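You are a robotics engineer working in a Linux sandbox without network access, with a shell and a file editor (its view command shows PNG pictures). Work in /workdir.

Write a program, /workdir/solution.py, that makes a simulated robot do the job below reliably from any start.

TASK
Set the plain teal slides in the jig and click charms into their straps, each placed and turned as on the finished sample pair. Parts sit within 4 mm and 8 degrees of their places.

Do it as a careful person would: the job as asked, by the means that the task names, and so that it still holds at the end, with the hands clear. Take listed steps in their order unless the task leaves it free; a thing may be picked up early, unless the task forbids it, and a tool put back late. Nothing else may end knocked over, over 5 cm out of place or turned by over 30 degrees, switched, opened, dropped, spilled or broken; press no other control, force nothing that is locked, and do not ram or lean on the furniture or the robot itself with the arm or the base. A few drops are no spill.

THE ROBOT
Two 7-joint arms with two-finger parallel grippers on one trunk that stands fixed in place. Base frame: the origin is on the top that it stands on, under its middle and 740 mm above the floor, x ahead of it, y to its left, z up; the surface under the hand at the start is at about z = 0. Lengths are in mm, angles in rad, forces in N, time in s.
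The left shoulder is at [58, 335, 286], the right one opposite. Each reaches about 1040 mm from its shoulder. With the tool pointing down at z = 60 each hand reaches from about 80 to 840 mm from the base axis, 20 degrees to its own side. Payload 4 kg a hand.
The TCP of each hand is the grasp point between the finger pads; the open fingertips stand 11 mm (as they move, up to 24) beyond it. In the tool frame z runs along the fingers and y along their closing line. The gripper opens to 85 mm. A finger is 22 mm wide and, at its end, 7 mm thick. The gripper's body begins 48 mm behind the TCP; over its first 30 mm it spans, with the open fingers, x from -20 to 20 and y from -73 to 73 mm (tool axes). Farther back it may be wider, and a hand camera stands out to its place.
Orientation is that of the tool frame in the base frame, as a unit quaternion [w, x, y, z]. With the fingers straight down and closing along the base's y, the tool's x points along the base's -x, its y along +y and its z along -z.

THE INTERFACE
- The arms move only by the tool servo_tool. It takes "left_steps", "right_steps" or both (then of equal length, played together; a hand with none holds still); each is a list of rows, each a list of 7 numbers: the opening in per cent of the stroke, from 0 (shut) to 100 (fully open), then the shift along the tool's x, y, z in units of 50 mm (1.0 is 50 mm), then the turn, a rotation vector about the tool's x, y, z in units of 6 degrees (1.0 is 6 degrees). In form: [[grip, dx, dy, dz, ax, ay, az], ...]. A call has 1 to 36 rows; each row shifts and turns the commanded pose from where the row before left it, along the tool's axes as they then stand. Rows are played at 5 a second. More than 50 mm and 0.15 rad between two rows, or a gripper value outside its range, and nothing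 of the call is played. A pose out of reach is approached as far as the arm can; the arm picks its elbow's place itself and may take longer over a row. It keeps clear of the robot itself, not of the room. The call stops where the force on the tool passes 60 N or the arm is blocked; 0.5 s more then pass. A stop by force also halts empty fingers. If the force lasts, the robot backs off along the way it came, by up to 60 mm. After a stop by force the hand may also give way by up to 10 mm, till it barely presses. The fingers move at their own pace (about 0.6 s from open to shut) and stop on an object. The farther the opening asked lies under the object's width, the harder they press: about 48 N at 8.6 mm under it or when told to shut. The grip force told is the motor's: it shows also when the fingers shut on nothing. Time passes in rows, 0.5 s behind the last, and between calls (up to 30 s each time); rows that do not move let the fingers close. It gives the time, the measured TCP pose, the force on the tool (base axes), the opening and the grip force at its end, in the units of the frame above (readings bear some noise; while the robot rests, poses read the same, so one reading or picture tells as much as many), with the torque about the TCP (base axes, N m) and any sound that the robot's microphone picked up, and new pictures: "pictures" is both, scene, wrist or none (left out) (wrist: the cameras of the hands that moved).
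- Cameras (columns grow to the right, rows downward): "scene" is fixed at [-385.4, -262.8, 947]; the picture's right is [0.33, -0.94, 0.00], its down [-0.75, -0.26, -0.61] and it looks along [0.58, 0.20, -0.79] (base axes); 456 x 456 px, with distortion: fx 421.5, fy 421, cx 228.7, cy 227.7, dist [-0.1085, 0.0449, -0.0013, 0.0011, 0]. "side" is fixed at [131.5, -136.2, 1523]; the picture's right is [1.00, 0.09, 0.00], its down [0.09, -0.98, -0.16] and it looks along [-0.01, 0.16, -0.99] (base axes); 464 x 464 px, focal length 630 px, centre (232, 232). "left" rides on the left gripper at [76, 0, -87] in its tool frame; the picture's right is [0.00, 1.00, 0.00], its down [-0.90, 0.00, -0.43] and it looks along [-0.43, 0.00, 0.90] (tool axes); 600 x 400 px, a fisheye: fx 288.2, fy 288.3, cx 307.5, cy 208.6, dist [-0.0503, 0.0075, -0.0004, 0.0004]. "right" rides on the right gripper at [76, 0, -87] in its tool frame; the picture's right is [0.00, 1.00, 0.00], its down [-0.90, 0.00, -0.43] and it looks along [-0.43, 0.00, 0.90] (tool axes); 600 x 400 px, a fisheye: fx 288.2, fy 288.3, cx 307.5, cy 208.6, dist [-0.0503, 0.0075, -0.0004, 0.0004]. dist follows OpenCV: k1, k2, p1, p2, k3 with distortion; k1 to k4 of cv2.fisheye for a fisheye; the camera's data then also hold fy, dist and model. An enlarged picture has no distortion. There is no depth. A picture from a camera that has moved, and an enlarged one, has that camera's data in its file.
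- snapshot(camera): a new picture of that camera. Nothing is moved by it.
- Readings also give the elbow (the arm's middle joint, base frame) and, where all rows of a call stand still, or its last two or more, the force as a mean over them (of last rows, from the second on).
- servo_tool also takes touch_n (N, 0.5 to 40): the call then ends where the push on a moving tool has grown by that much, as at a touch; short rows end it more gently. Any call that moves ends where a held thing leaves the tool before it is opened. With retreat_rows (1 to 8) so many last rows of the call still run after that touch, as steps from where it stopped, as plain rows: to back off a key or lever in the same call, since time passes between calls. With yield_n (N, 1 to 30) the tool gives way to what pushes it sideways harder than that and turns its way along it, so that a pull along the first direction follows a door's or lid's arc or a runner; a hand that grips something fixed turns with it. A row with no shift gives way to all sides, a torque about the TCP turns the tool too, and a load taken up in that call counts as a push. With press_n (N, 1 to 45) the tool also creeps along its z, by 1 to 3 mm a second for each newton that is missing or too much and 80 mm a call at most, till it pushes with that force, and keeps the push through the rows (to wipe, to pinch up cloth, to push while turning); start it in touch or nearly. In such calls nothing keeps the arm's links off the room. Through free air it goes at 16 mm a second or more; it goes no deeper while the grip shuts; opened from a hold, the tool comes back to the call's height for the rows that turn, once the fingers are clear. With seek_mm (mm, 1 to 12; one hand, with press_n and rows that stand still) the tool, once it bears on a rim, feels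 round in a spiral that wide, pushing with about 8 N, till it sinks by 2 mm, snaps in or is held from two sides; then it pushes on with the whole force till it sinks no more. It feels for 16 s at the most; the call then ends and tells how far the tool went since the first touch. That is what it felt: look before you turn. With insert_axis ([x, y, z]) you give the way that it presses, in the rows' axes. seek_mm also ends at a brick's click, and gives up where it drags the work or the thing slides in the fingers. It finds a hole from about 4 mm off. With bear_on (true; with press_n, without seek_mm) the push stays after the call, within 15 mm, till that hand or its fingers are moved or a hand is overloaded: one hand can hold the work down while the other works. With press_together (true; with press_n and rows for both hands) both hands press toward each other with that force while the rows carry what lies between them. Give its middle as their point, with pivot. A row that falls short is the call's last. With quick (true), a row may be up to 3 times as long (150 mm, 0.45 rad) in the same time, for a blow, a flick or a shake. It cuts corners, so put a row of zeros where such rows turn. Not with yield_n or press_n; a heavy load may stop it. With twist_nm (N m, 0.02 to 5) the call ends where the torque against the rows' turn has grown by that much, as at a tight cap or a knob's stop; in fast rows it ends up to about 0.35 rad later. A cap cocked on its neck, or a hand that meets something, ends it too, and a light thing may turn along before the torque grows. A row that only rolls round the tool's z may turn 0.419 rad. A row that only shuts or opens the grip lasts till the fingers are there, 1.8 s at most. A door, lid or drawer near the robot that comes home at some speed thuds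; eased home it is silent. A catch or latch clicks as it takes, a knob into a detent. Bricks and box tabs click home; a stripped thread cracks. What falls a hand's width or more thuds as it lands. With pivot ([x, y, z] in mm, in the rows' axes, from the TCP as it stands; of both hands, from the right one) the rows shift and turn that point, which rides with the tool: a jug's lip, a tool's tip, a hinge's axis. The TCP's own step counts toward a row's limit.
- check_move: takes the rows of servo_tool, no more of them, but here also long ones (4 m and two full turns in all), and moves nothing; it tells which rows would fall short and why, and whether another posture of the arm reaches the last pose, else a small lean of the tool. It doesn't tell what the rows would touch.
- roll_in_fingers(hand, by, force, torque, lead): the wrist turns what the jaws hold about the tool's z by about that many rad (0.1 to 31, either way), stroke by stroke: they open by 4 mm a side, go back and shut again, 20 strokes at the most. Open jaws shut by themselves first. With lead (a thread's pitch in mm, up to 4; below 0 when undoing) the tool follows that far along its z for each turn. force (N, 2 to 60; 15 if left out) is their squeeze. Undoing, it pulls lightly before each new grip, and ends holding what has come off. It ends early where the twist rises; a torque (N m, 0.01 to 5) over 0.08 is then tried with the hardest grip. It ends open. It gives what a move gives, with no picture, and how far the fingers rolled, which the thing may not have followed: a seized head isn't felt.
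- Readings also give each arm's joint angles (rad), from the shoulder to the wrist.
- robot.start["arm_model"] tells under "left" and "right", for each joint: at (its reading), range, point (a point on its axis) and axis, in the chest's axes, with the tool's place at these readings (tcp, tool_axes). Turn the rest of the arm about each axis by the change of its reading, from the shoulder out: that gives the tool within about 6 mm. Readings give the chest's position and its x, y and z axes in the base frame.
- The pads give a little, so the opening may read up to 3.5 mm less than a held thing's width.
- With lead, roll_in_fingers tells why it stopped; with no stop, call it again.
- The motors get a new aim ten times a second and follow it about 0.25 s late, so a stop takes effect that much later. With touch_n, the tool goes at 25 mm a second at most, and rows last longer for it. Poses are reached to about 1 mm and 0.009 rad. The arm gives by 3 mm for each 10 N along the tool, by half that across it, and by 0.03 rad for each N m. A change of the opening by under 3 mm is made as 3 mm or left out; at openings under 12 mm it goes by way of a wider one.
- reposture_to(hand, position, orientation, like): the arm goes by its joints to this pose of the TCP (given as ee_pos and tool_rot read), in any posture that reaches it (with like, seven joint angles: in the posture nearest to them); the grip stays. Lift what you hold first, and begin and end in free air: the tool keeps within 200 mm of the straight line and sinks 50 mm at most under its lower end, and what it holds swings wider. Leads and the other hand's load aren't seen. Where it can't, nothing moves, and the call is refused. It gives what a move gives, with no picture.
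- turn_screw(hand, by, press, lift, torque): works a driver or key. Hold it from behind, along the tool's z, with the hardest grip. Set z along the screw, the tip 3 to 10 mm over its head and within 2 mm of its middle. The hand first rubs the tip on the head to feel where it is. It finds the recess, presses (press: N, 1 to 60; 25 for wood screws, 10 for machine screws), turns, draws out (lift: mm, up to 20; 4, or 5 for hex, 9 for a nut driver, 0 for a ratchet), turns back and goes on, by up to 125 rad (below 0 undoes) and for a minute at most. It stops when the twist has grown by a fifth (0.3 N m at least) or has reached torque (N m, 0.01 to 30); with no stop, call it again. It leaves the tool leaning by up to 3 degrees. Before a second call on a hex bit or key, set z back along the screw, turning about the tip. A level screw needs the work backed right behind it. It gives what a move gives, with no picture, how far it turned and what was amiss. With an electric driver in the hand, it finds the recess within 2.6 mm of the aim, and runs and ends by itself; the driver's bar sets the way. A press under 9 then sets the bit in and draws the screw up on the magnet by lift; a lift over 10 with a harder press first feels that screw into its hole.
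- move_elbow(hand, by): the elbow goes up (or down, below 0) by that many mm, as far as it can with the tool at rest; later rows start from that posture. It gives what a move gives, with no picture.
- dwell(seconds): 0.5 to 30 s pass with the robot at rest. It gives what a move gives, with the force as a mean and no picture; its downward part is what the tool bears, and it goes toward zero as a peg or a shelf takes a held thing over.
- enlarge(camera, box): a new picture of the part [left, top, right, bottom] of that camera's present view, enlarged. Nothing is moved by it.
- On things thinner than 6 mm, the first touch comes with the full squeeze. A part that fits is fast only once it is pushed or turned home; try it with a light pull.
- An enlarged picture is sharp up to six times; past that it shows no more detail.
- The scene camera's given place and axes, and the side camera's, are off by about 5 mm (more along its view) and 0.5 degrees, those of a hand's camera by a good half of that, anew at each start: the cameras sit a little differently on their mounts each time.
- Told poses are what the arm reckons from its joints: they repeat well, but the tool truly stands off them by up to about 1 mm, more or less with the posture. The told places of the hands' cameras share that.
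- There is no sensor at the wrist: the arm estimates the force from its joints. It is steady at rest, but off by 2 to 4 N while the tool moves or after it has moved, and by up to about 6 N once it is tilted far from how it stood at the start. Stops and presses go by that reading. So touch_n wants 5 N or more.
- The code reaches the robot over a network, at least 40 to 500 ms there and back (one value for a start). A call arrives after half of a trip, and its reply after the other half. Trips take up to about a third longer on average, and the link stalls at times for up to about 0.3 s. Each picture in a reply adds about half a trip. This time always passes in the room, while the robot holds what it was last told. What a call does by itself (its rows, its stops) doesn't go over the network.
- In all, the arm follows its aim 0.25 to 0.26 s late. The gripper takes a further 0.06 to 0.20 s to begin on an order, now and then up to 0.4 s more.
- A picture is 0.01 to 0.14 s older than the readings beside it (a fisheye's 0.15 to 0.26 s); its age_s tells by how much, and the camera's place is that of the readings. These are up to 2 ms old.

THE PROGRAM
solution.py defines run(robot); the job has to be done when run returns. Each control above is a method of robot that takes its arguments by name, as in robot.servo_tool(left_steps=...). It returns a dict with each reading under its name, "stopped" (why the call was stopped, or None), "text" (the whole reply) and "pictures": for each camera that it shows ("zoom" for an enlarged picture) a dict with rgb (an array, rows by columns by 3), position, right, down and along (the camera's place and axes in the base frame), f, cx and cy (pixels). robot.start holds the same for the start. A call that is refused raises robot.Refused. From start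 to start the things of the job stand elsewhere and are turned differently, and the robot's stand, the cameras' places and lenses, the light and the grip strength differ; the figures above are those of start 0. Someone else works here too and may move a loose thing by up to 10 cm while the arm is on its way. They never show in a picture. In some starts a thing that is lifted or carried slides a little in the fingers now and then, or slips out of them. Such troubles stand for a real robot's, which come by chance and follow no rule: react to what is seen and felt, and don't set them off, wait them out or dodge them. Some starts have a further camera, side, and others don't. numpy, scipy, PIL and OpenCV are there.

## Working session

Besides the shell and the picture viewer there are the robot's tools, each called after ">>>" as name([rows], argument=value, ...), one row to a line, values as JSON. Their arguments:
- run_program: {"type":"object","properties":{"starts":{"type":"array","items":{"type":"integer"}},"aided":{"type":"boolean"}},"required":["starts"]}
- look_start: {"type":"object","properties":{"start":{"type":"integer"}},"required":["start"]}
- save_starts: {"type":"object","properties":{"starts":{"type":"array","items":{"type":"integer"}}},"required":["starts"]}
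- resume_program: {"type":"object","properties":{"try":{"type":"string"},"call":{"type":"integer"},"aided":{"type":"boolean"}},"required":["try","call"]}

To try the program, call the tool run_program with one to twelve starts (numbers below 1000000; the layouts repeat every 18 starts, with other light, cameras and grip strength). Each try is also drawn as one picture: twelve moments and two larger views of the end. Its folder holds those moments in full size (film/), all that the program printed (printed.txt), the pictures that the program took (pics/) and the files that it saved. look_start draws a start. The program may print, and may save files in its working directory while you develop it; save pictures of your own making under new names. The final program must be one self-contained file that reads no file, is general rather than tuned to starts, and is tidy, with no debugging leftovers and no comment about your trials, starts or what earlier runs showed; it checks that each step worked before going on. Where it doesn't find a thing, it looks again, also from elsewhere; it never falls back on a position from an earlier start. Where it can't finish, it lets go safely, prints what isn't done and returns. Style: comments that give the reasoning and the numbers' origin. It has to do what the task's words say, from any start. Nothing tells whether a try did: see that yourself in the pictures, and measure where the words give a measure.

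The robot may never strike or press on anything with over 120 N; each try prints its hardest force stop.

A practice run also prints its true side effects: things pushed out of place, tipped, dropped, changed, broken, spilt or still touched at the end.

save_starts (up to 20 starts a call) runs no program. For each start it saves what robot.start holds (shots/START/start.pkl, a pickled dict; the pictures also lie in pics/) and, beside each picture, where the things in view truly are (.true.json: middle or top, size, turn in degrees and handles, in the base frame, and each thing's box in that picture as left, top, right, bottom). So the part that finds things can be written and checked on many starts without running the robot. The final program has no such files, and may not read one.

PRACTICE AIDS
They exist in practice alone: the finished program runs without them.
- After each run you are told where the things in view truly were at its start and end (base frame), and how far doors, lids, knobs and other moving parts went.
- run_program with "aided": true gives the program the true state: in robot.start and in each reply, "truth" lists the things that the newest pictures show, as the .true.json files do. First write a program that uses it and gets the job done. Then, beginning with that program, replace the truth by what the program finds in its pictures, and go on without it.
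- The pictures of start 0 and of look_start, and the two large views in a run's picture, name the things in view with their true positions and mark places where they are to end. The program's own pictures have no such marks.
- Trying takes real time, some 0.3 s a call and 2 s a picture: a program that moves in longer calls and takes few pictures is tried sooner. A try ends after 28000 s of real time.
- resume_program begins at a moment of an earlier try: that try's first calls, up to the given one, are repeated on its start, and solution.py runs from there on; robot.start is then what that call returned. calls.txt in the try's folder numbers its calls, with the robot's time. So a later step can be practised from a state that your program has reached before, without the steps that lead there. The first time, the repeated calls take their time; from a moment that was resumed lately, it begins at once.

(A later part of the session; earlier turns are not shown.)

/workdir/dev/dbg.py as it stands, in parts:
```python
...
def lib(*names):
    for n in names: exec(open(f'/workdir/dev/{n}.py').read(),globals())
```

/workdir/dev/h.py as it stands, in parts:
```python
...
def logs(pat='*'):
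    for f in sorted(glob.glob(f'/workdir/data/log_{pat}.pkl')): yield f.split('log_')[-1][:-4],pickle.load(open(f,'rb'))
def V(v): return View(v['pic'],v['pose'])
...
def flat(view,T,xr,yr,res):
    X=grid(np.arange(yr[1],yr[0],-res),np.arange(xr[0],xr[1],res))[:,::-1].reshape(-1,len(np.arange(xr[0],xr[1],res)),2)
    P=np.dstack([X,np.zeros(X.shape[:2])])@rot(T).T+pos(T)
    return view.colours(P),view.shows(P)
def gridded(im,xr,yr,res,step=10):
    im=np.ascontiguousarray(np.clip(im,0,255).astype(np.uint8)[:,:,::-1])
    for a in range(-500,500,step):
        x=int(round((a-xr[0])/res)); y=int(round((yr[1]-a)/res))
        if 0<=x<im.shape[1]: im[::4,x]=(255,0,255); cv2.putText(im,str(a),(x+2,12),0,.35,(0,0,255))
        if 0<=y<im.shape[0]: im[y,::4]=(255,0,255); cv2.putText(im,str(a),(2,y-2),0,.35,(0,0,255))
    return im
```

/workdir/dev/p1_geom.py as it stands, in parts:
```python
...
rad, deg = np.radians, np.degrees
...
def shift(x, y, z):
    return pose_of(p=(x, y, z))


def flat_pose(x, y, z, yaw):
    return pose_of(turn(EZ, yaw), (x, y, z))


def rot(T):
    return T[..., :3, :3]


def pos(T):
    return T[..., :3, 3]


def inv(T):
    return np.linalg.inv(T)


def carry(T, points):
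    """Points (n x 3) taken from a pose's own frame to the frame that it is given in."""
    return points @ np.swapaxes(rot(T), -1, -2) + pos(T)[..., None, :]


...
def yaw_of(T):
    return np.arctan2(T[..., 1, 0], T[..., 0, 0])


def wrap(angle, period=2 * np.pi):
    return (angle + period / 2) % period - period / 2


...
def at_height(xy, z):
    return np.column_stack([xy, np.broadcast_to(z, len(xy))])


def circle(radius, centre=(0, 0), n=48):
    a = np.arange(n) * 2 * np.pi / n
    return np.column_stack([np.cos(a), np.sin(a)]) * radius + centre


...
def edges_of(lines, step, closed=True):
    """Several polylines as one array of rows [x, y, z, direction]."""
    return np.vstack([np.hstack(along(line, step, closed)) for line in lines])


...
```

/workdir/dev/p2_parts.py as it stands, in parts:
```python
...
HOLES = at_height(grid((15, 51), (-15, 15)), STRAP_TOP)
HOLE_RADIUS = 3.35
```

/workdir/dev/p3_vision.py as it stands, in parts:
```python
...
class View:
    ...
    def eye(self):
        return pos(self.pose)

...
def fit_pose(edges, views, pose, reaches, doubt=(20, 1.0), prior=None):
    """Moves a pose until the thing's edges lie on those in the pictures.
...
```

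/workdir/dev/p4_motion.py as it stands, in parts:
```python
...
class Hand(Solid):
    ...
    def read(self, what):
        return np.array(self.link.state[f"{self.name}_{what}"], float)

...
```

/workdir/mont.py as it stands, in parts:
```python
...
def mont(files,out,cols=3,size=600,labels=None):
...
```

```bash
cd /workdir && cat dev/x6.py; echo ------; cat dev/d_log.py dev/h.py dev/fake.py dev/v.py dev/mk.sh dev/x8.py; echo -----; cat dev/d_truth.py
```

```text
def run(robot):
    spy = Spy(robot); link = Link(spy); room = Room()
    L, R = hands = [Hand(link, room, h) for h in ('left', 'right')]
    views = []
    def keep(tag, h, v):
        pic = [l for l in spy.log if l[0] == 'enlarge'][-1][2]['pictures']['zoom']
        views.append(dict(tag=tag, hand=h.name, pic=pic, pose=v.pose, tool=h.pose, gap=h.gap, p=None))
    def say(tag, h): print(tag, h.name, pos(h.pose), 'F', h.read('force'), 'gap', h.gap, [l for l in link.state['text'].split('\n') if not l.startswith(('left', 'right', 'chest'))])
    def refit(h, c, doubt=(1.5, .3)):
        v = h.look(pos(c.pose), 24); keep('refit', h, v)
        def edges(view, pose):
            e = c.shape.edges(view, pose); p = carry(pose, e[:, :3])
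            q = p[:, None] + unit(view.eye - p)[:, None] * np.arange(1.5, 45, 2)[:, None]
            return e[room.clearance(at_height(q.reshape(-1, 3), 0).reshape(len(e), -1, 4), (c,)) > 0.3]
        T, sh = fit_pose(edges, [v], c.pose, (3, 2, 1.2, .7, .6), doubt); d = inv(c.pose) @ T
        print('  refit', pos(d), deg(rotvec(rot(d))), round(sh, 2), len(edges(v, T))); c.pose = T
        if h.load is c: h.grasp = inv(h.pose) @ T
    def take(hold, c):
        h = hold.hand; h.set_opening(hold.width + SPARE); h.travel(c.pose @ hold.pose @ shift(0, 0, -STANDOFF)); refit(h, c)
        T = c.pose @ hold.pose; h.go_straight(T @ shift(0, 0, -12)); print('short', h.feel_to(T)); say('there', h)
        h.set_opening(0); say('shut', h); h.load, h.grasp = c, inv(h.pose) @ c.pose
    try:
        print([h.calibrate() for h in hands])
        J = np.array([310, 45, 0.]); P = pose_of(p=J)
        jig = room.add(Jig(P)); rack = room.add(Rack(P @ shift(5, -205, 0)))
        room.add(Solid(P, (150, -115, 0), (372, 115, 73))); room.add(Solid(P, (232, -302, 0), (318, -138, 93)))
        slides = {1: room.add(Slide(1, flat_pose(387, 458, 0, rad(236)))), -1: room.add(Slide(-1, flat_pose(234, 222, 0, rad(-10))))}
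        for p in ((66, -211), (291, -288), (457, -95), (351, -90), (247, -239), (155, -52), (190, -90), (365, -135), (415, -186)): room.add(Rod((*p, 0), (*p, 23), 13))
        L.park(); R.park(); print('parked', L.q, R.q, link.state['clock'], [l[2]['text'][:100] for l in spy.log if l[0] == 'check_move'])
        S = slides[-1]
        ring = edges_of([at_height(circle(HOLE_RADIUS, h[:2]), 60) for h in HOLES], .7)
        v = L.inspect(pos(S.pose) + 30 * EZ, 125, 320); keep('slide', L, v)
        S.pose, sh = fit_pose(lambda *_: ring, [v], S.pose, (3, 2, 1, 1), ((5, 5, .1), (.001, .001, .1))); print('slide', pos(S.pose), sh)
        G = pose_of(turn(EZ, rad(90)) @ DOWN, (33, 0, 58)); T = S.pose @ G
        L.travel(moved(T, 45 * EZ)); L.go_straight(T); L.set_opening(54); L.load, L.grasp = S, inv(G); L.go_straight(moved(T, 40 * EZ))
        Q = jig.pocket(-1); L.travel(moved(Q @ G, 30 * EZ)); L.go_straight(moved(Q @ G, 8 * EZ)); L.feel_to(moved(Q @ G, -3 * EZ)); L.let_go(85); L.go_straight(moved(L.pose, 50 * EZ))
        vs = []
        for i in range(2): vs.append(L.inspect(pos(Q) + (33, 0, 60), 45, 200, vs)); keep('seated', L, vs[-1])
        S.pose, sh = fit_pose(lambda *_: ring, vs, Q, (3, 2, 1, .6), (5, .02)); print('seated', pos(S.pose) - pos(Q), deg(rotvec(rot(S.pose))), sh)
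        L.park(); p = np.array([163, -286, 7.]); vs = []
        for i in range(2): vs.append(R.inspect(p, 26, 190, vs)); keep('fish', R, vs[-1])
        T, sh = search_charm(SHAPES['fish'], vs, p); print('fish', T, sh); c = room.add(Charm(SHAPES['fish'], T))
        pl = Planner(room, hands); goal = S.pose @ flat_pose(15, -15, 60, -np.pi / 2); t0 = time.time()
        print('direct', len(pl.holds(c, head_grips(c.shape, 45), [c.pose], [goal])), time.time() - t0)
        give, tk, M = pl.handover(c, [goal]); print('plan', time.time() - t0, give.hand.name, give.score, tk.score, give.pose, tk.pose, M, sep='\n')
        A, B = give.hand, tk.hand; B.park()
        take(give, c); A.go_straight(moved(A.pose, 30 * EZ)); refit(A, c)
        A.travel(M @ inv(A.grasp)); take(tk, c); keep('both', B, B.look(pos(c.pose), 60)); keep('both', A, A.look(pos(c.pose), 60)); say('giver', A)
        A.let_go(give.width + SPARE); A.go_straight(A.pose @ shift(0, 0, -40)); refit(B, c); A.park()
        B.travel(moved(goal, 35 * EZ) @ inv(B.grasp)); refit(B, c)
        v = B.look(pos(goal), 20); keep('hole', B, v); ring = edges_of([at_height(circle(3.4), 0)], .5)
        hole, sh = fit_pose(lambda *_: ring, [v], goal, (3, 2, 1, .6), ((2, 2, .3), .001)); print('hole', pos(hole) - pos(goal), sh)
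        T = hole @ inv(B.grasp); B.go_straight(moved(T, 11 * EZ)); print(pos(B.pose) - pos(T)); print('short', B.feel_to(moved(T, 2 * EZ))); say('in', B)
        B.let_go(tk.width + SPARE); B.go_straight(B.pose @ shift(0, 0, -STANDOFF)); c.pose = moved(hole, 1.2 * EZ); refit(B, c)
        B.set_opening(0); T = pose_of(rot(T), pos(c.pose) + (HEAD + EMBLEM + fingertip(0)) * EZ)
        B.go_straight(moved(T, 6 * EZ)); print('short', B.feel_to(moved(T, -3 * EZ))); say('touch', B); print(pos(B.pose) - pos(T))
        for f in (15, 22, 29, 37, 45):
            B.play(B.aim[None], rest=5, press_n=f); say('press %d %.2f' % (f, (pos(B.pose) - pos(T))[2]), B)
        B.go_straight(moved(T, 20 * EZ)); B.set_opening(40); refit(B, c); print(inv(goal) @ c.pose)
    finally:
        pickle.dump(dict(views=views, calls=[(n, k, {a: b for a, b in r.items() if a not in ('pictures', 'truth')}) for n, k, r in spy.log]), open('log.pkl', 'wb'))
        print('clock', link.state['clock'], 'real', round(time.time() - spy.t0), 'calls', len(spy.log))
------

# ---- dev only
import pickle, time
np.set_printoptions(precision=2, suppress=True, linewidth=170)
class Spy:
    def __init__(s, robot):
        s.r, s.start, s.Refused, s.log, s.t0 = robot, robot.start, robot.Refused, [], time.time()
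    def __getattr__(s, name):
        def f(**k):
            r = getattr(s.r, name)(**k)
            s.log.append((name, k, r)); return r
        return f
    def save(s):
        pickle.dump(dict(start=s.start, log=s.log), open('log.pkl', 'wb'))
def head(r): return r['text'].split('clock')[0].strip()[:300]
exec(open('/workdir/dev/p1_geom.py').read()); exec(open('/workdir/dev/dbg.py').read()); lib('p2_parts','p3_vision','p4_motion')
def logs(pat='*'):
    for f in sorted(glob.glob(f'/workdir/data/log_{pat}.pkl')): yield f.split('log_')[-1][:-4],pickle.load(open(f,'rb'))
def V(v): return View(v['pic'],v['pose'])
def groups(d,word='charm'):
    g={}
    for v in d['views']:
        if word in v['tag']: g.setdefault((v['tag'].split()[0],tuple(v['p']),v['hand']),[]).append(v)
    return g
def flat(view,T,xr,yr,res):
    X=grid(np.arange(yr[1],yr[0],-res),np.arange(xr[0],xr[1],res))[:,::-1].reshape(-1,len(np.arange(xr[0],xr[1],res)),2)
    P=np.dstack([X,np.zeros(X.shape[:2])])@rot(T).T+pos(T)
    return view.colours(P),view.shows(P)
def gridded(im,xr,yr,res,step=10):
    im=np.ascontiguousarray(np.clip(im,0,255).astype(np.uint8)[:,:,::-1])
    for a in range(-500,500,step):
        x=int(round((a-xr[0])/res)); y=int(round((yr[1]-a)/res))
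        if 0<=x<im.shape[1]: im[::4,x]=(255,0,255); cv2.putText(im,str(a),(x+2,12),0,.35,(0,0,255))
        if 0<=y<im.shape[0]: im[y,::4]=(255,0,255); cv2.putText(im,str(a),(2,y-2),0,.35,(0,0,255))
    return im
exec(open('/workdir/dev/h.py').read()); lib('p5_things','p7_plan')
class Fake:
    Refused=Exception
    def __init__(s,k): s.start=pickle.load(open(f'/workdir/shots/{k}/start.pkl','rb'))
    def snapshot(s,camera): return dict(pictures=s.start['pictures'],text='')
def world(k,J):
    link=Link(Fake(k)); room=Room(); hands=[Hand(link,room,h) for h in('left','right')]; P=pose_of(p=J)
    jig=room.add(Jig(P)); rack=room.add(Rack(P@shift(5,-205,0)))
    room.add(Solid(P,(150,-115,0),(372,115,73))); room.add(Solid(P,(232,-302,0),(318,-138,93)))
    for p in((55,-180),(105,-230)): room.add(Rod(J+(*p,0),J+(*p,24),13))
    slides={s:room.add(Slide(s,jig.pocket(s))) for s in(1,-1)}
    for c in (room.floor,room.fence): room.widen(c,np.array([J+(0,480,0)]))
    return room,hands,jig,rack,slides
import sys,pickle,numpy as np
sys.path.insert(0,'/workdir')
from mont import mont
d=pickle.load(open(sys.argv[1]+'/log.pkl','rb'))
sel=[i for i,v in enumerate(d['views']) if any(t in v['tag'] for t in sys.argv[4].split(','))] if len(sys.argv)>4 else range(len(d['views']))
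mont([d['views'][i]['pic']['rgb'][:,:,::-1].copy() for i in sel],'/tmp/a.png',int(sys.argv[2]),int(sys.argv[3]),[f"{i} {d['views'][i]['tag']} {d['views'][i]['hand']}" for i in sel])
#!/bin/bash
cd /workdir/dev; cat "$@" > ../solution.py
def run(robot):
    link = Link(robot); room = Room(); out = []
    for h in [Hand(link, room, n) for n in ('left', 'right')]:
        for k, g in enumerate((85, 40, 0, 40, 85)):
            if k: h.set_opening(g)
            pic = h.enlarge(np.array([5, 0, fingertip(g) - 17]), g / 2 + 22 if g < 80 else 56)
            out.append((h.name, g, h.gap, pic, inv(h.pose) @ camera_pose(pic)))
    pickle.dump(out, open('log.pkl', 'wb'))
-----
class Rig:
    """dev: room from the truth"""
    def __init__(s, robot):
        s.spy = Spy(robot); s.link = Link(s.spy); s.room = Room(); s.views = []
        s.L, s.R = s.hands = [Hand(s.link, s.room, h) for h in ('left', 'right')]
        s.cal = []
        for h in s.hands:
            s.cal.append(round(float(h.calibrate()), 2)); s.keep('cal', h, View(s.spy.log[-1][2]['pictures']['zoom'], np.eye(4)))
        print('cal', s.cal, [pos(h.mount_error) for h in s.hands])
        t = s.truth()
        offs = {'sample sign': (274, -220), 'charm rack': (5, -205), 'finished left-foot sample': (265, 53), 'finished right-foot sample': (265, -53), 'leaf charm': (55,-180)}
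        for k in t:
            if k['name'] in offs: s.J = np.r_[np.array(k['centre'][:2]) - offs[k['name']], 0]
        P = pose_of(p=s.J)
        s.jig = Solid(P, (-122, -120, 0), (122, 120, 14)); s.rack = Solid(P, (-123, -260, 0), (133, -150, 14))
        s.room.solids += [s.jig, s.rack, Solid(P, (150, -115, 0), (380, 115, 73)), Solid(P, (232, -302, 0), (318, -138, 93)),
                          Solid(P, (440, -2000, 0), (900, 2000, 2000)), Solid(P, (-900, 640, 0), (900, 2000, 2000)),
                          Solid(P, (-130, -2000, 0), (900, -440, 75)), Solid(P, (220, -2000, 0), (900, -590, 250))]
        s.slides = {}
        for k in t:
            if k['name'].startswith('plain'):
                s.slides[k['name'].split()[2][:-5]] = so = Solid(flat_pose(*k['centre'][:2], 0, rad(k['yaw'] + 90)), (-107, -43, 0), (107, 43, 60)); s.room.solids.append(so)
    def truth(s):
        seen = {}
        for r in [s.spy.start] + [l[2] for l in s.spy.log]:
            t = r.get('truth') or []
            if isinstance(t, dict): t = t.get('things', [])
            for k in t: seen[(k['name'], tuple(np.round(np.array(k['centre']) / 6)))] = k
        out = []
        for k in seen.values():
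            if not any(o['name'] == k['name'] and norm(np.subtract(o['centre'], k['centre'])) < 5 for o in out): out.append(k)
        return out
    def park(s, h):
        y = min(600, s.J[1] + 500) if h is s.L else -600
        for yaw in (0, 45, -45, 90, -90, 180):
            for g in [pose_of(turn(EZ, rad(yaw)) @ DOWN, (330, y, 330))]:
                q, sw = h.postures(g[None])
                if sw[0] == 0 and abs(q[0, 6] - h.q[6]) < 1.5:
                    try: return h.travel(g)
                    except Trouble as e: print('park', e)
        print('no park', h.name)
    def use(s, h):
        o = s.L if h is s.R else s.R
        if o.side * pos(o.pose)[1] < (min(600, s.J[1] + 500) if o is s.L else 600) - 10: s.park(o)
        return h
    def see(s, tag, p, r, d, n=1, hand=None):
        p = np.array(p, float)
        hs = [hand] if hand else sorted(s.hands, key=lambda h: abs(norm((p - h.arm.shoulder)[:2]) - 400) - 90 * (h is getattr(s, 'last', None)))
        for h in hs:
            try:
                s.use(h); vs = []; s.last = h
                for i in range(n):
                    v = h.inspect(p, r, d, vs); vs.append(v); s.keep(tag, h, v, p)
                return vs
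            except Trouble as e: print(tag, p, e)
    def keep(s, tag, h, v, p=None):
        pic = [l for l in s.spy.log if l[0] == 'enlarge'][-1][2]['pictures']['zoom']
        s.views.append(dict(tag=tag, hand=h.name, pic=pic, pose=v.pose, tool=h.pose, gap=h.gap, p=p))
    def save(s):
        pickle.dump(dict(views=s.views, truth=s.truth(), J=s.J, calls=[(n, k, {a: b for a, b in r.items() if a not in ('pictures', 'truth')}) for n, k, r in s.spy.log]), open('log.pkl', 'wb'))
        print('clock', s.link.state['clock'], 'real', round(time.time() - s.spy.t0), 'calls', len(s.spy.log))
    def tr(s, name, near=None):
        c = [k for k in s.truth() if k['name'].startswith(name)]
        return min(c, key=lambda k: norm(np.subtract(k['centre'][:2], near))) if near else c[-1]
    def shot(s, tag, h, p, r):
        v = h.look(np.array(p, float), r); s.keep(tag, h, v, p); return v
    def charm(s, name, p, h):
        vs = s.see(name, p, 26, 190, 2, h); T, sh = search_charm(SHAPES[name], vs, np.array(p, float))
        print(name, 'at', pos(T), 'z axis', T[:3, 2], 'share', round(sh, 2), 'low', carry(T, SHAPES[name].skin)[:, 2].min().round(2)); return T
    def held(s, name, h, G):
        v = s.shot('held ' + name, h, pos(h.pose @ G), 22); S = SHAPES[name]; boxes = gripper_boxes(h.gap)[:4]; Ti = inv(h.pose)
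        def edges(view, pose):
            e = S.edges(view, pose); p = carry(Ti @ pose, e[:, :3]); eye = carry(Ti, view.eye[None])[0]
            q = p[:, None] + unit(eye - p)[:, None] * np.arange(0, 40, 1.5)[:, None]
            return e[np.min([box_distance(q, *b) for b in boxes], 0).min(1) > .5]
        T, sh = fit_pose(edges, [v], h.pose @ G, (2.5, 1.5, 1, .6, .6), (2, .3)); s.views[-1]['fit'] = (edges(v, T), T)
        d = inv(G) @ Ti @ T; print('  held off', pos(d), deg(rotvec(rot(d))), round(sh, 2), 'gap', h.gap); return Ti @ T
def say(tag, h, r):
    print(tag, pos(h.pose), 'F', h.read('force'), 'gap', h.gap, 'grip', h.read('gripper_force'), r['stopped'], head(r))
HOLE_EDGES = edges_of([at_height(circle(HOLE_RADIUS, h[:2]), 60) for h in HOLES], .7)
```

View /workdir/start0/pics/000_scene.png

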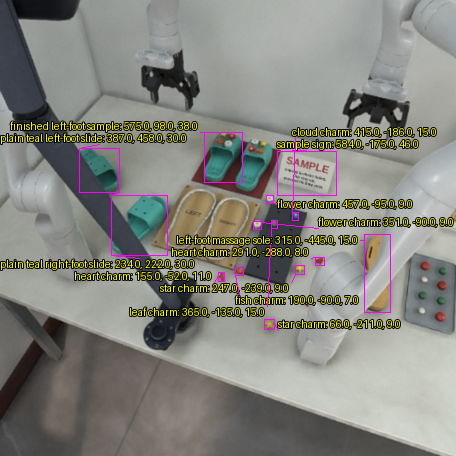

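View /workdir/start0/pics/000_side.png

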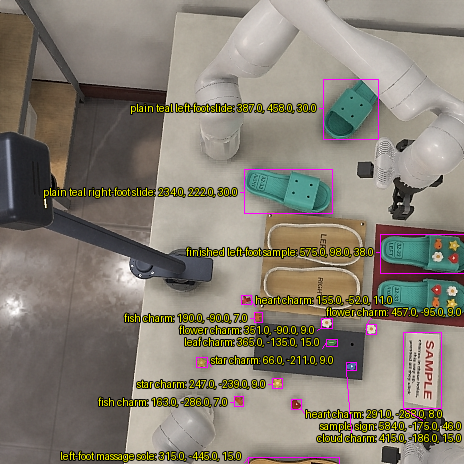

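```bash
cd /workdir && cat dev/dbg.py mont.py; cat > /tmp/t1.py <<'E'
exec(open('/workdir/dev/h.py').read())
ims=[];tags=[]
for k,d in logs():
    print(k,d['J'],[(v['tag'],v['hand'][0]) for v in d['views'] if 'charm' not in v['tag']])
    for v in d['views']:
        if v['tag']=='over': ims.append(v['pic']['rgb'][:,:,::-1].copy()); tags.append(k); print(v['pic']['rgb'].shape,v['pic']['f'],pos(v['pose']),rot(v['pose'])[:,2])
mont(ims,'/tmp/a.png',3,600,tags)
E
python /tmp/t1.py
```

```text
import sys,pickle,json,glob,os,time
sys.path.insert(0,'/workdir')
from mont import mont
np.set_printoptions(precision=2,suppress=True,linewidth=170)
def draw(view,e,pose,col=(0,255,0),im=None,gamma=1):
    if im is None: im=np.ascontiguousarray((255*(np.clip(view.rgb,0,255)/255)**gamma).astype(np.uint8)[:,:,::-1])
    for u in view.pixel(carry(pose,e[:,:3])): 
        if np.abs(u).max()<3000: cv2.circle(im,(int(u[0]*16),int(u[1]*16)),18,col,-1,cv2.LINE_AA,4)
    return im
def lib(*names):
    for n in names: exec(open(f'/workdir/dev/{n}.py').read(),globals())
import sys,cv2,numpy as np
def mont(files,out,cols=3,size=600,labels=None):
    ims=[]
    for i,f in enumerate(files):
        im=cv2.imread(f) if isinstance(f,str) else f
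        s=size/max(im.shape[:2]); im=cv2.resize(im,None,fx=s,fy=s,interpolation=cv2.INTER_AREA if s<1 else cv2.INTER_CUBIC)
        c=np.zeros((size,size,3),np.uint8); c[:im.shape[0],:im.shape[1]]=im[:size,:size]
        l=labels[i] if labels else (f.split('/')[-1] if isinstance(f,str) else str(i))
        cv2.putText(c,l,(3,14),0,0.45,(0,0,0),3);cv2.putText(c,l,(3,14),0,0.45,(0,255,255),1)
        ims.append(c)
    while len(ims)%cols: ims.append(np.zeros_like(ims[0]))
    cv2.imwrite(out,np.vstack([np.hstack(ims[i:i+cols]) for i in range(0,len(ims),cols)]))
if __name__=='__main__':
    mont(sys.argv[4:],sys.argv[1],int(sys.argv[2]),int(sys.argv[3]))
006_start13 [260.  -5.   0.] [('cal', 'l'), ('cal', 'r'), ('over', 'l'), ('jig', 'l'), ('tile', 'r'), ('tile', 'l'), ('tile', 'l'), ('tile', 'l'), ('sample', 'l'), ('sample', 'l')]
(600, 600, 3) 247.8 [336.66  53.82 478.41] [ 0.13 -0.02 -0.99]
006_start2 [310. 145.   0.] [('cal', 'l'), ('cal', 'r'), ('over', 'r'), ('jig', 'r'), ('tile', 'r'), ('tile', 'l'), ('tile', 'r'), ('tile', 'l'), ('sample', 'l'), ('sample', 'l')]
(600, 600, 3) 247.8 [336.07 -53.35 471.16] [ 0.13  0.02 -0.99]
007_start1 [310. 245.   0.] [('cal', 'l'), ('cal', 'r'), ('over', 'l'), ('jig', 'l'), ('tile', 'l'), ('tile', 'l'), ('tile', 'l'), ('tile', 'l'), ('tile', 'l'), ('tile', 'l'), ('plain teal left-foot slide', 'l'), ('plain teal right-foot slide', 'l'), ('sample', 'l'), ('sample', 'l'), ('samples', 'l')]
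(600, 600, 3) 246.7 [332.14 126.48 463.78] [ 0.   -0.43 -0.9 ]
007_start10 [310. -55.   0.] [('cal', 'l'), ('cal', 'r'), ('over', 'l'), ('jig', 'l'), ('tile', 'r'), ('tile', 'r'), ('tile', 'l'), ('tile', 'l'), ('tile', 'l'), ('tile', 'l'), ('plain teal left-foot slide', 'l'), ('plain teal right-foot slide', 'l'), ('sample', 'l'), ('sample', 'r'), ('samples', 'r')]
(600, 600, 3) 247.8 [336.39  51.45 478.61] [ 0.13 -0.03 -0.99]
007_start12 [ 260. -155.    0.] [('cal', 'l'), ('cal', 'r'), ('over', 'l'), ('jig', 'l'), ('tile', 'r'), ('tile', 'r'), ('tile', 'l'), ('tile', 'r'), ('tile', 'l'), ('tile', 'r'), ('plain teal left-foot slide', 'r'), ('plain teal right-foot slide', 'r'), ('sample', 'r'), ('sample', 'r'), ('samples', 'r')]
(600, 600, 3) 246.7 [338.52  52.56 474.4 ] [ 0.13 -0.02 -0.99]
007_start14 [310. -55.   0.] [('cal', 'l'), ('cal', 'r'), ('over', 'l'), ('jig', 'l'), ('tile', 'r'), ('tile', 'r'), ('tile', 'l'), ('tile', 'l'), ('tile', 'l'), ('tile', 'l'), ('plain teal left-foot slide', 'l'), ('plain teal right-foot slide', 'l'), ('sample', 'l'), ('sample', 'r'), ('samples', 'r')]
(600, 600, 3) 247.8 [338.76  52.56 486.03] [ 0.14 -0.02 -0.99]
007_start15 [260.  -5.   0.] [('cal', 'l'), ('cal', 'r'), ('over', 'l'), ('jig', 'l'), ('tile', 'r'), ('tile', 'l'), ('tile', 'l'), ('tile', 'l'), ('tile', 'l'), ('tile', 'l'), ('plain teal left-foot slide', 'l'), ('plain teal right-foot slide', 'l'), ('sample', 'l'), ('sample', 'l'), ('samples', 'l')]
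(600, 600, 3) 246.7 [339.49  51.79 476.83] [ 0.14 -0.02 -0.99]
007_start17 [310.  -5.   0.] [('cal', 'l'), ('cal', 'r'), ('over', 'l'), ('jig', 'l'), ('tile', 'r'), ('tile', 'r'), ('tile', 'r'), ('tile', 'r'), ('tile', 'l'), ('tile', 'l'), ('plain teal left-foot slide', 'l'), ('plain teal right-foot slide', 'l'), ('sample', 'l'), ('sample', 'l'), ('samples', 'l')]
(600, 600, 3) 246.7 [335.73  55.84 477.38] [ 0.13 -0.02 -0.99]
007_start7 [310. 245.   0.] [('cal', 'l'), ('cal', 'r'), ('over', 'r'), ('jig', 'l'), ('tile', 'l'), ('tile', 'l'), ('tile', 'l'), ('tile', 'l'), ('tile', 'l'), ('tile', 'l'), ('plain teal left-foot slide', 'l'), ('plain teal right-foot slide', 'l'), ('sample', 'l'), ('sample', 'l'), ('samples', 'l')]
(600, 600, 3) 246.7 [335.81 -53.57 468.21] [ 0.13  0.02 -0.99]
007_start9 [310.  45.   0.] [('cal', 'l'), ('cal', 'r'), ('over', 'r'), ('jig', 'r'), ('tile', 'r'), ('tile', 'r'), ('tile', 'r'), ('tile', 'r'), ('tile', 'l'), ('tile', 'l'), ('plain teal left-foot slide', 'l'), ('plain teal right-foot slide', 'l'), ('sample', 'l'), ('sample', 'l'), ('samples', 'l')]
(600, 600, 3) 247.8 [335.59 -54.91 480.07] [ 0.13  0.02 -0.99]
```

View /tmp/a.png

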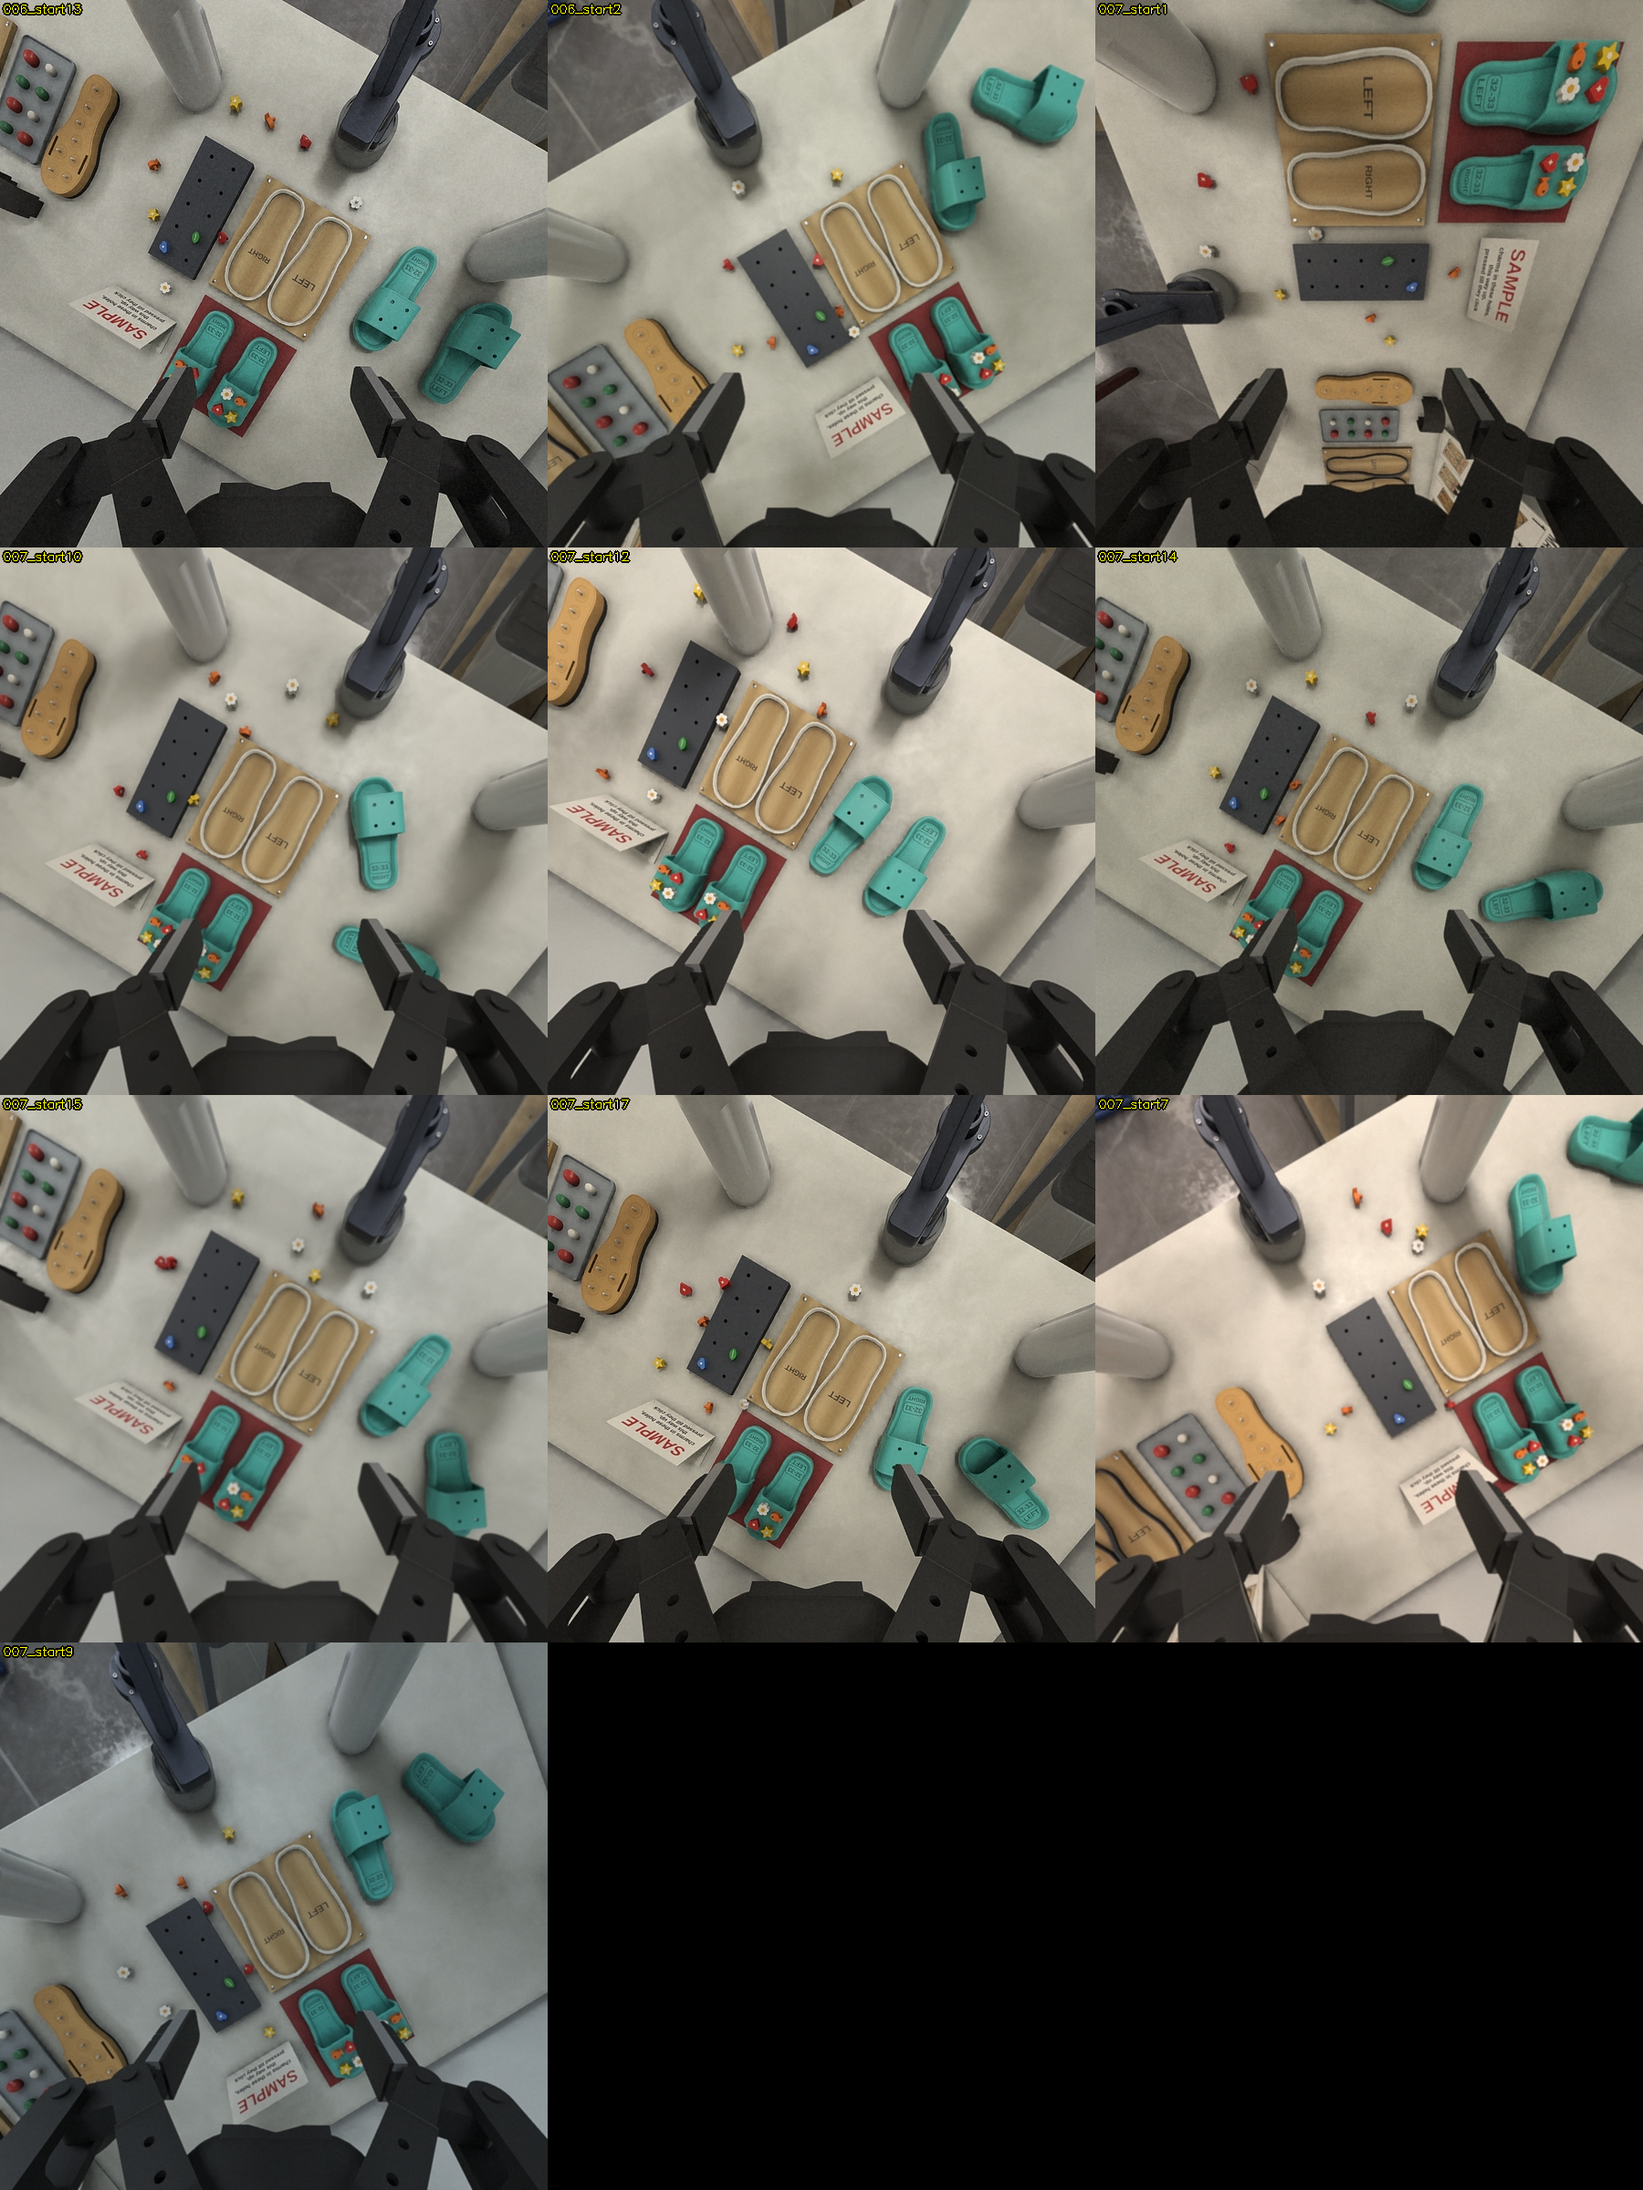

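```bash
cd /workdir && cat > /tmp/t1.py <<'E'
exec(open('/workdir/dev/h.py').read())
ims=[];tags=[]
for k,d in logs('007_start1[04]'):
    for v in d['views']:
        if v['tag'].startswith(('plain','samples','jig')) : ims.append(v['pic']['rgb'][:,:,::-1].copy()); tags.append(k+v['tag'])
    print([ (t['name'],t['centre'],t.get('yaw')) for t in d['truth'] if 'slide' in t['name'] or 'sample' in t['name']])
mont(ims[:6],'/tmp/a.png',3,520,tags)
E
python /tmp/t1.py
```

```text
[('plain teal left-foot slide', [421.0, 312.0, 30.0], 8.0), ('plain teal right-foot slide', [223.0, 161.0, 30.0], 128.0), ('sample sign', [584.0, -275.0, 46.0], -90.0), ('finished left-foot sample', [575.0, -2.0, 38.0], -90.0), ('finished right-foot sample', [575.0, -108.0, 38.0], -90.0)]
[('plain teal left-foot slide', [258.0, 350.0, 30.0], 45.0), ('plain teal right-foot slide', [249.0, 135.0, 30.0], -82.0), ('finished left-foot sample', [575.0, -2.0, 38.0], -90.0), ('finished right-foot sample', [575.0, -108.0, 38.0], -90.0), ('sample sign', [584.0, -275.0, 46.0], -90.0)]
```

View /tmp/a.png

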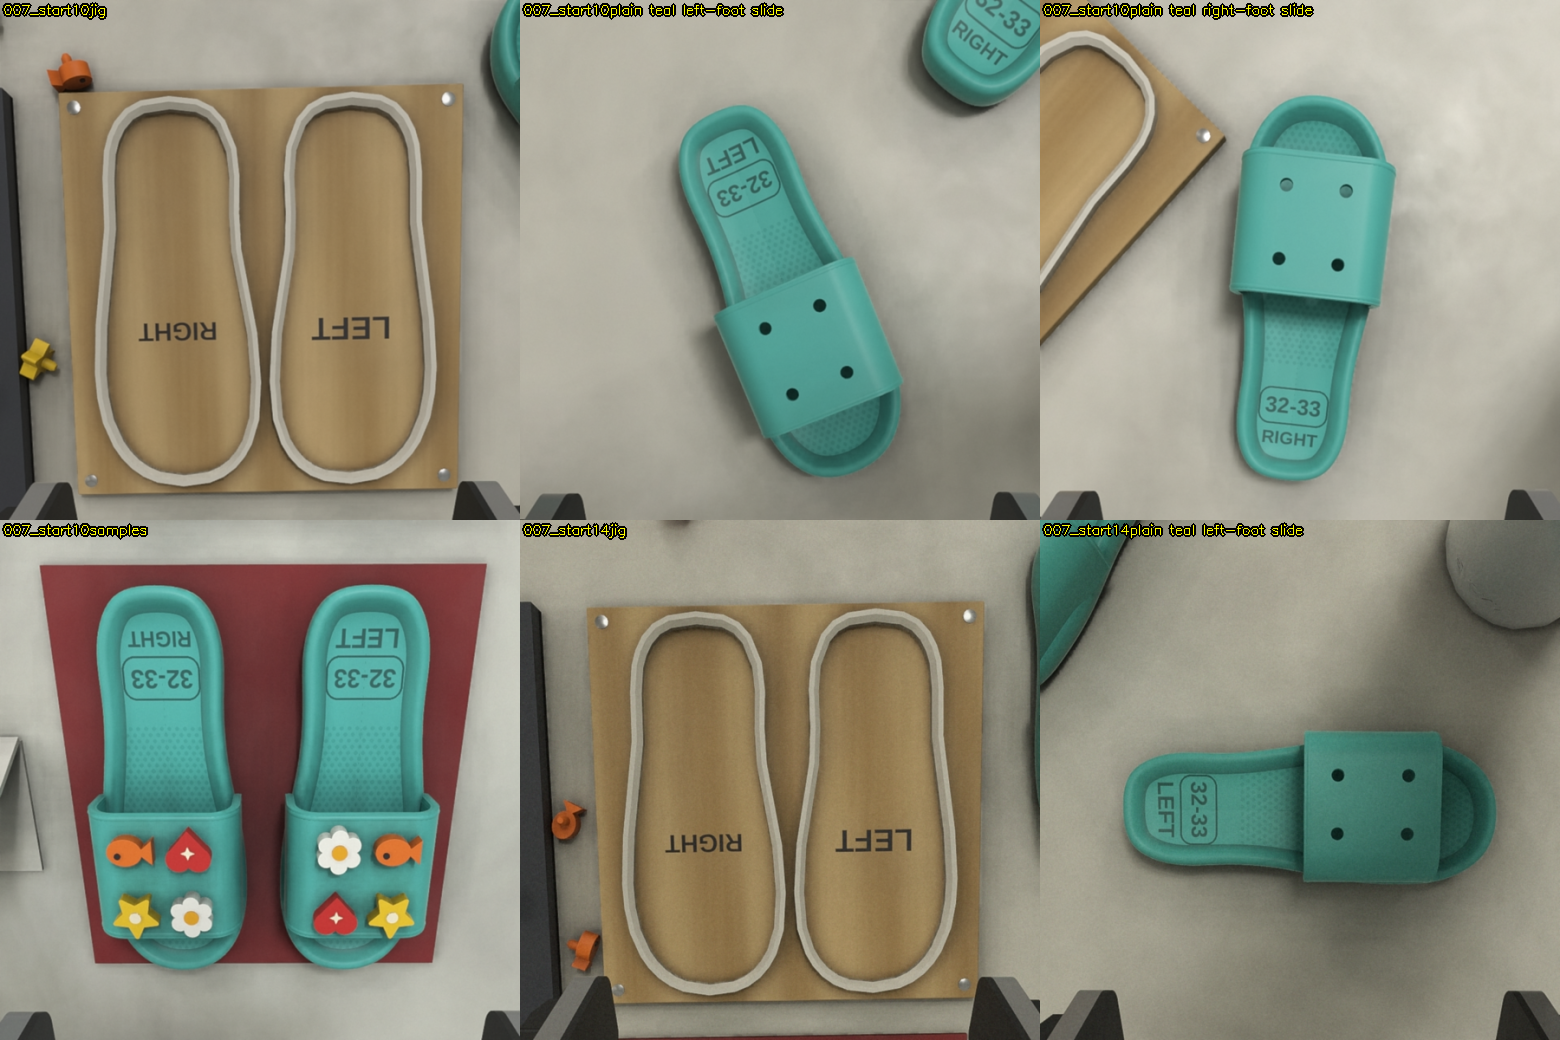

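```bash
cd /workdir && cat > /tmp/t1.py <<'E'
exec(open('/workdir/dev/h.py').read()); lib('p5_things')
ring = edges_of([at_height(circle(HOLE_RADIUS, h[:2]), 60) for h in HOLES], .7)
acc={1:[], -1:[]}; sil={1:[],-1:[]}
for k,d in logs('007*'):
    for v in d['views']:
        if v['tag'].startswith('plain'):
            t=[t for t in d['truth'] if t['name']==v['tag']][-1]; side=1 if 'left' in v['tag'] else -1
            T=flat_pose(*t['centre'][:2],0,rad(t['yaw']+90)); w=V(v)
            T2,sh=fit_pose(lambda *_:ring,[w],T,(3,2,1,1),((5,5,.1),(.001,.001,.1)))
            print(k,side,pos(inv(T)@T2),deg(wrap(yaw_of(T2)-yaw_of(T))).round(1),sh, carry(inv(T),w.eye[None])[0])
            im,ok=flat(w,T@shift(0,0,21),(-115,-45),(-40,40),.2); acc[side].append(im)
ims=[]
for s in(1,-1):
    for im in acc[s][:2]+[np.mean(acc[s],0)]:
        g=im[...,1]; g=(g-np.percentile(g[100:300,100:300],1))/(np.percentile(g[100:300,100:300],90)-np.percentile(g[100:300,100:300],1))*200+30
        ims.append(gridded(np.dstack([g]*3),(-115,-45),(-40,40),.2))
mont(ims,'/tmp/a.png',3,520)
E
python /tmp/t1.py
```

```text
007_start1 1 [-0.3   0.58 -0.02] -0.6 1.0 [  4.77 -26.74 349.24]
007_start1 -1 [ 0.01 -0.38 -0.02] 0.1 0.9833333333333333 [-38.12  -6.4  349.2 ]
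007_start10 1 [-0.53 -0.22 -0.02] -0.2 0.875 [ 29.27  16.94 349.4 ]
007_start10 -1 [-0.77 -0.07 -0.03] -0.5 0.9666666666666667 [-23.37  -2.25 350.54]
007_start12 1 [-0.84  0.91 -0.02] -0.2 0.9083333333333333 [-23.67  -2.21 347.26]
007_start12 -1 [-2.09 -0.63 -0.02] 0.2 0.9333333333333333 [  7.75 -31.45 346.56]
007_start14 1 [-0.23 -0.71 -0.02] -0.2 1.0 [ -3.63 -27.6  357.53]
007_start14 -1 [ 0.2   0.53 -0.03] -0.2 1.0 [ 23.9   13.62 358.24]
007_start15 1 [ 0.71  0.77 -0.01] -0.2 1.0 [  8.8  -82.98 339.32]
007_start15 -1 [ 0.17 -0.03 -0.01] -0.2 0.9166666666666666 [ 17.56  20.76 348.35]
007_start17 1 [-0.81  1.18 -0.02] 0.0 1.0 [-13.86  52.13 346.3 ]
007_start17 -1 [ 0.45 -0.54 -0.03] 0.3 1.0 [ 22.45  13.36 349.55]
007_start7 1 [-1.19  0.7  -0.02] 0.3 1.0 [ 30.14  13.27 353.08]
007_start7 -1 [-1.06  0.92 -0.02] -0.2 1.0 [-25.93  72.16 347.03]
007_start9 1 [ 0.19  1.03 -0.03] 0.4 0.9833333333333333 [ 35.75 -12.54 354.54]
007_start9 -1 [-1.6  -0.82 -0.03] 0.4 1.0 [ -0.92 -34.97 354.73]
```

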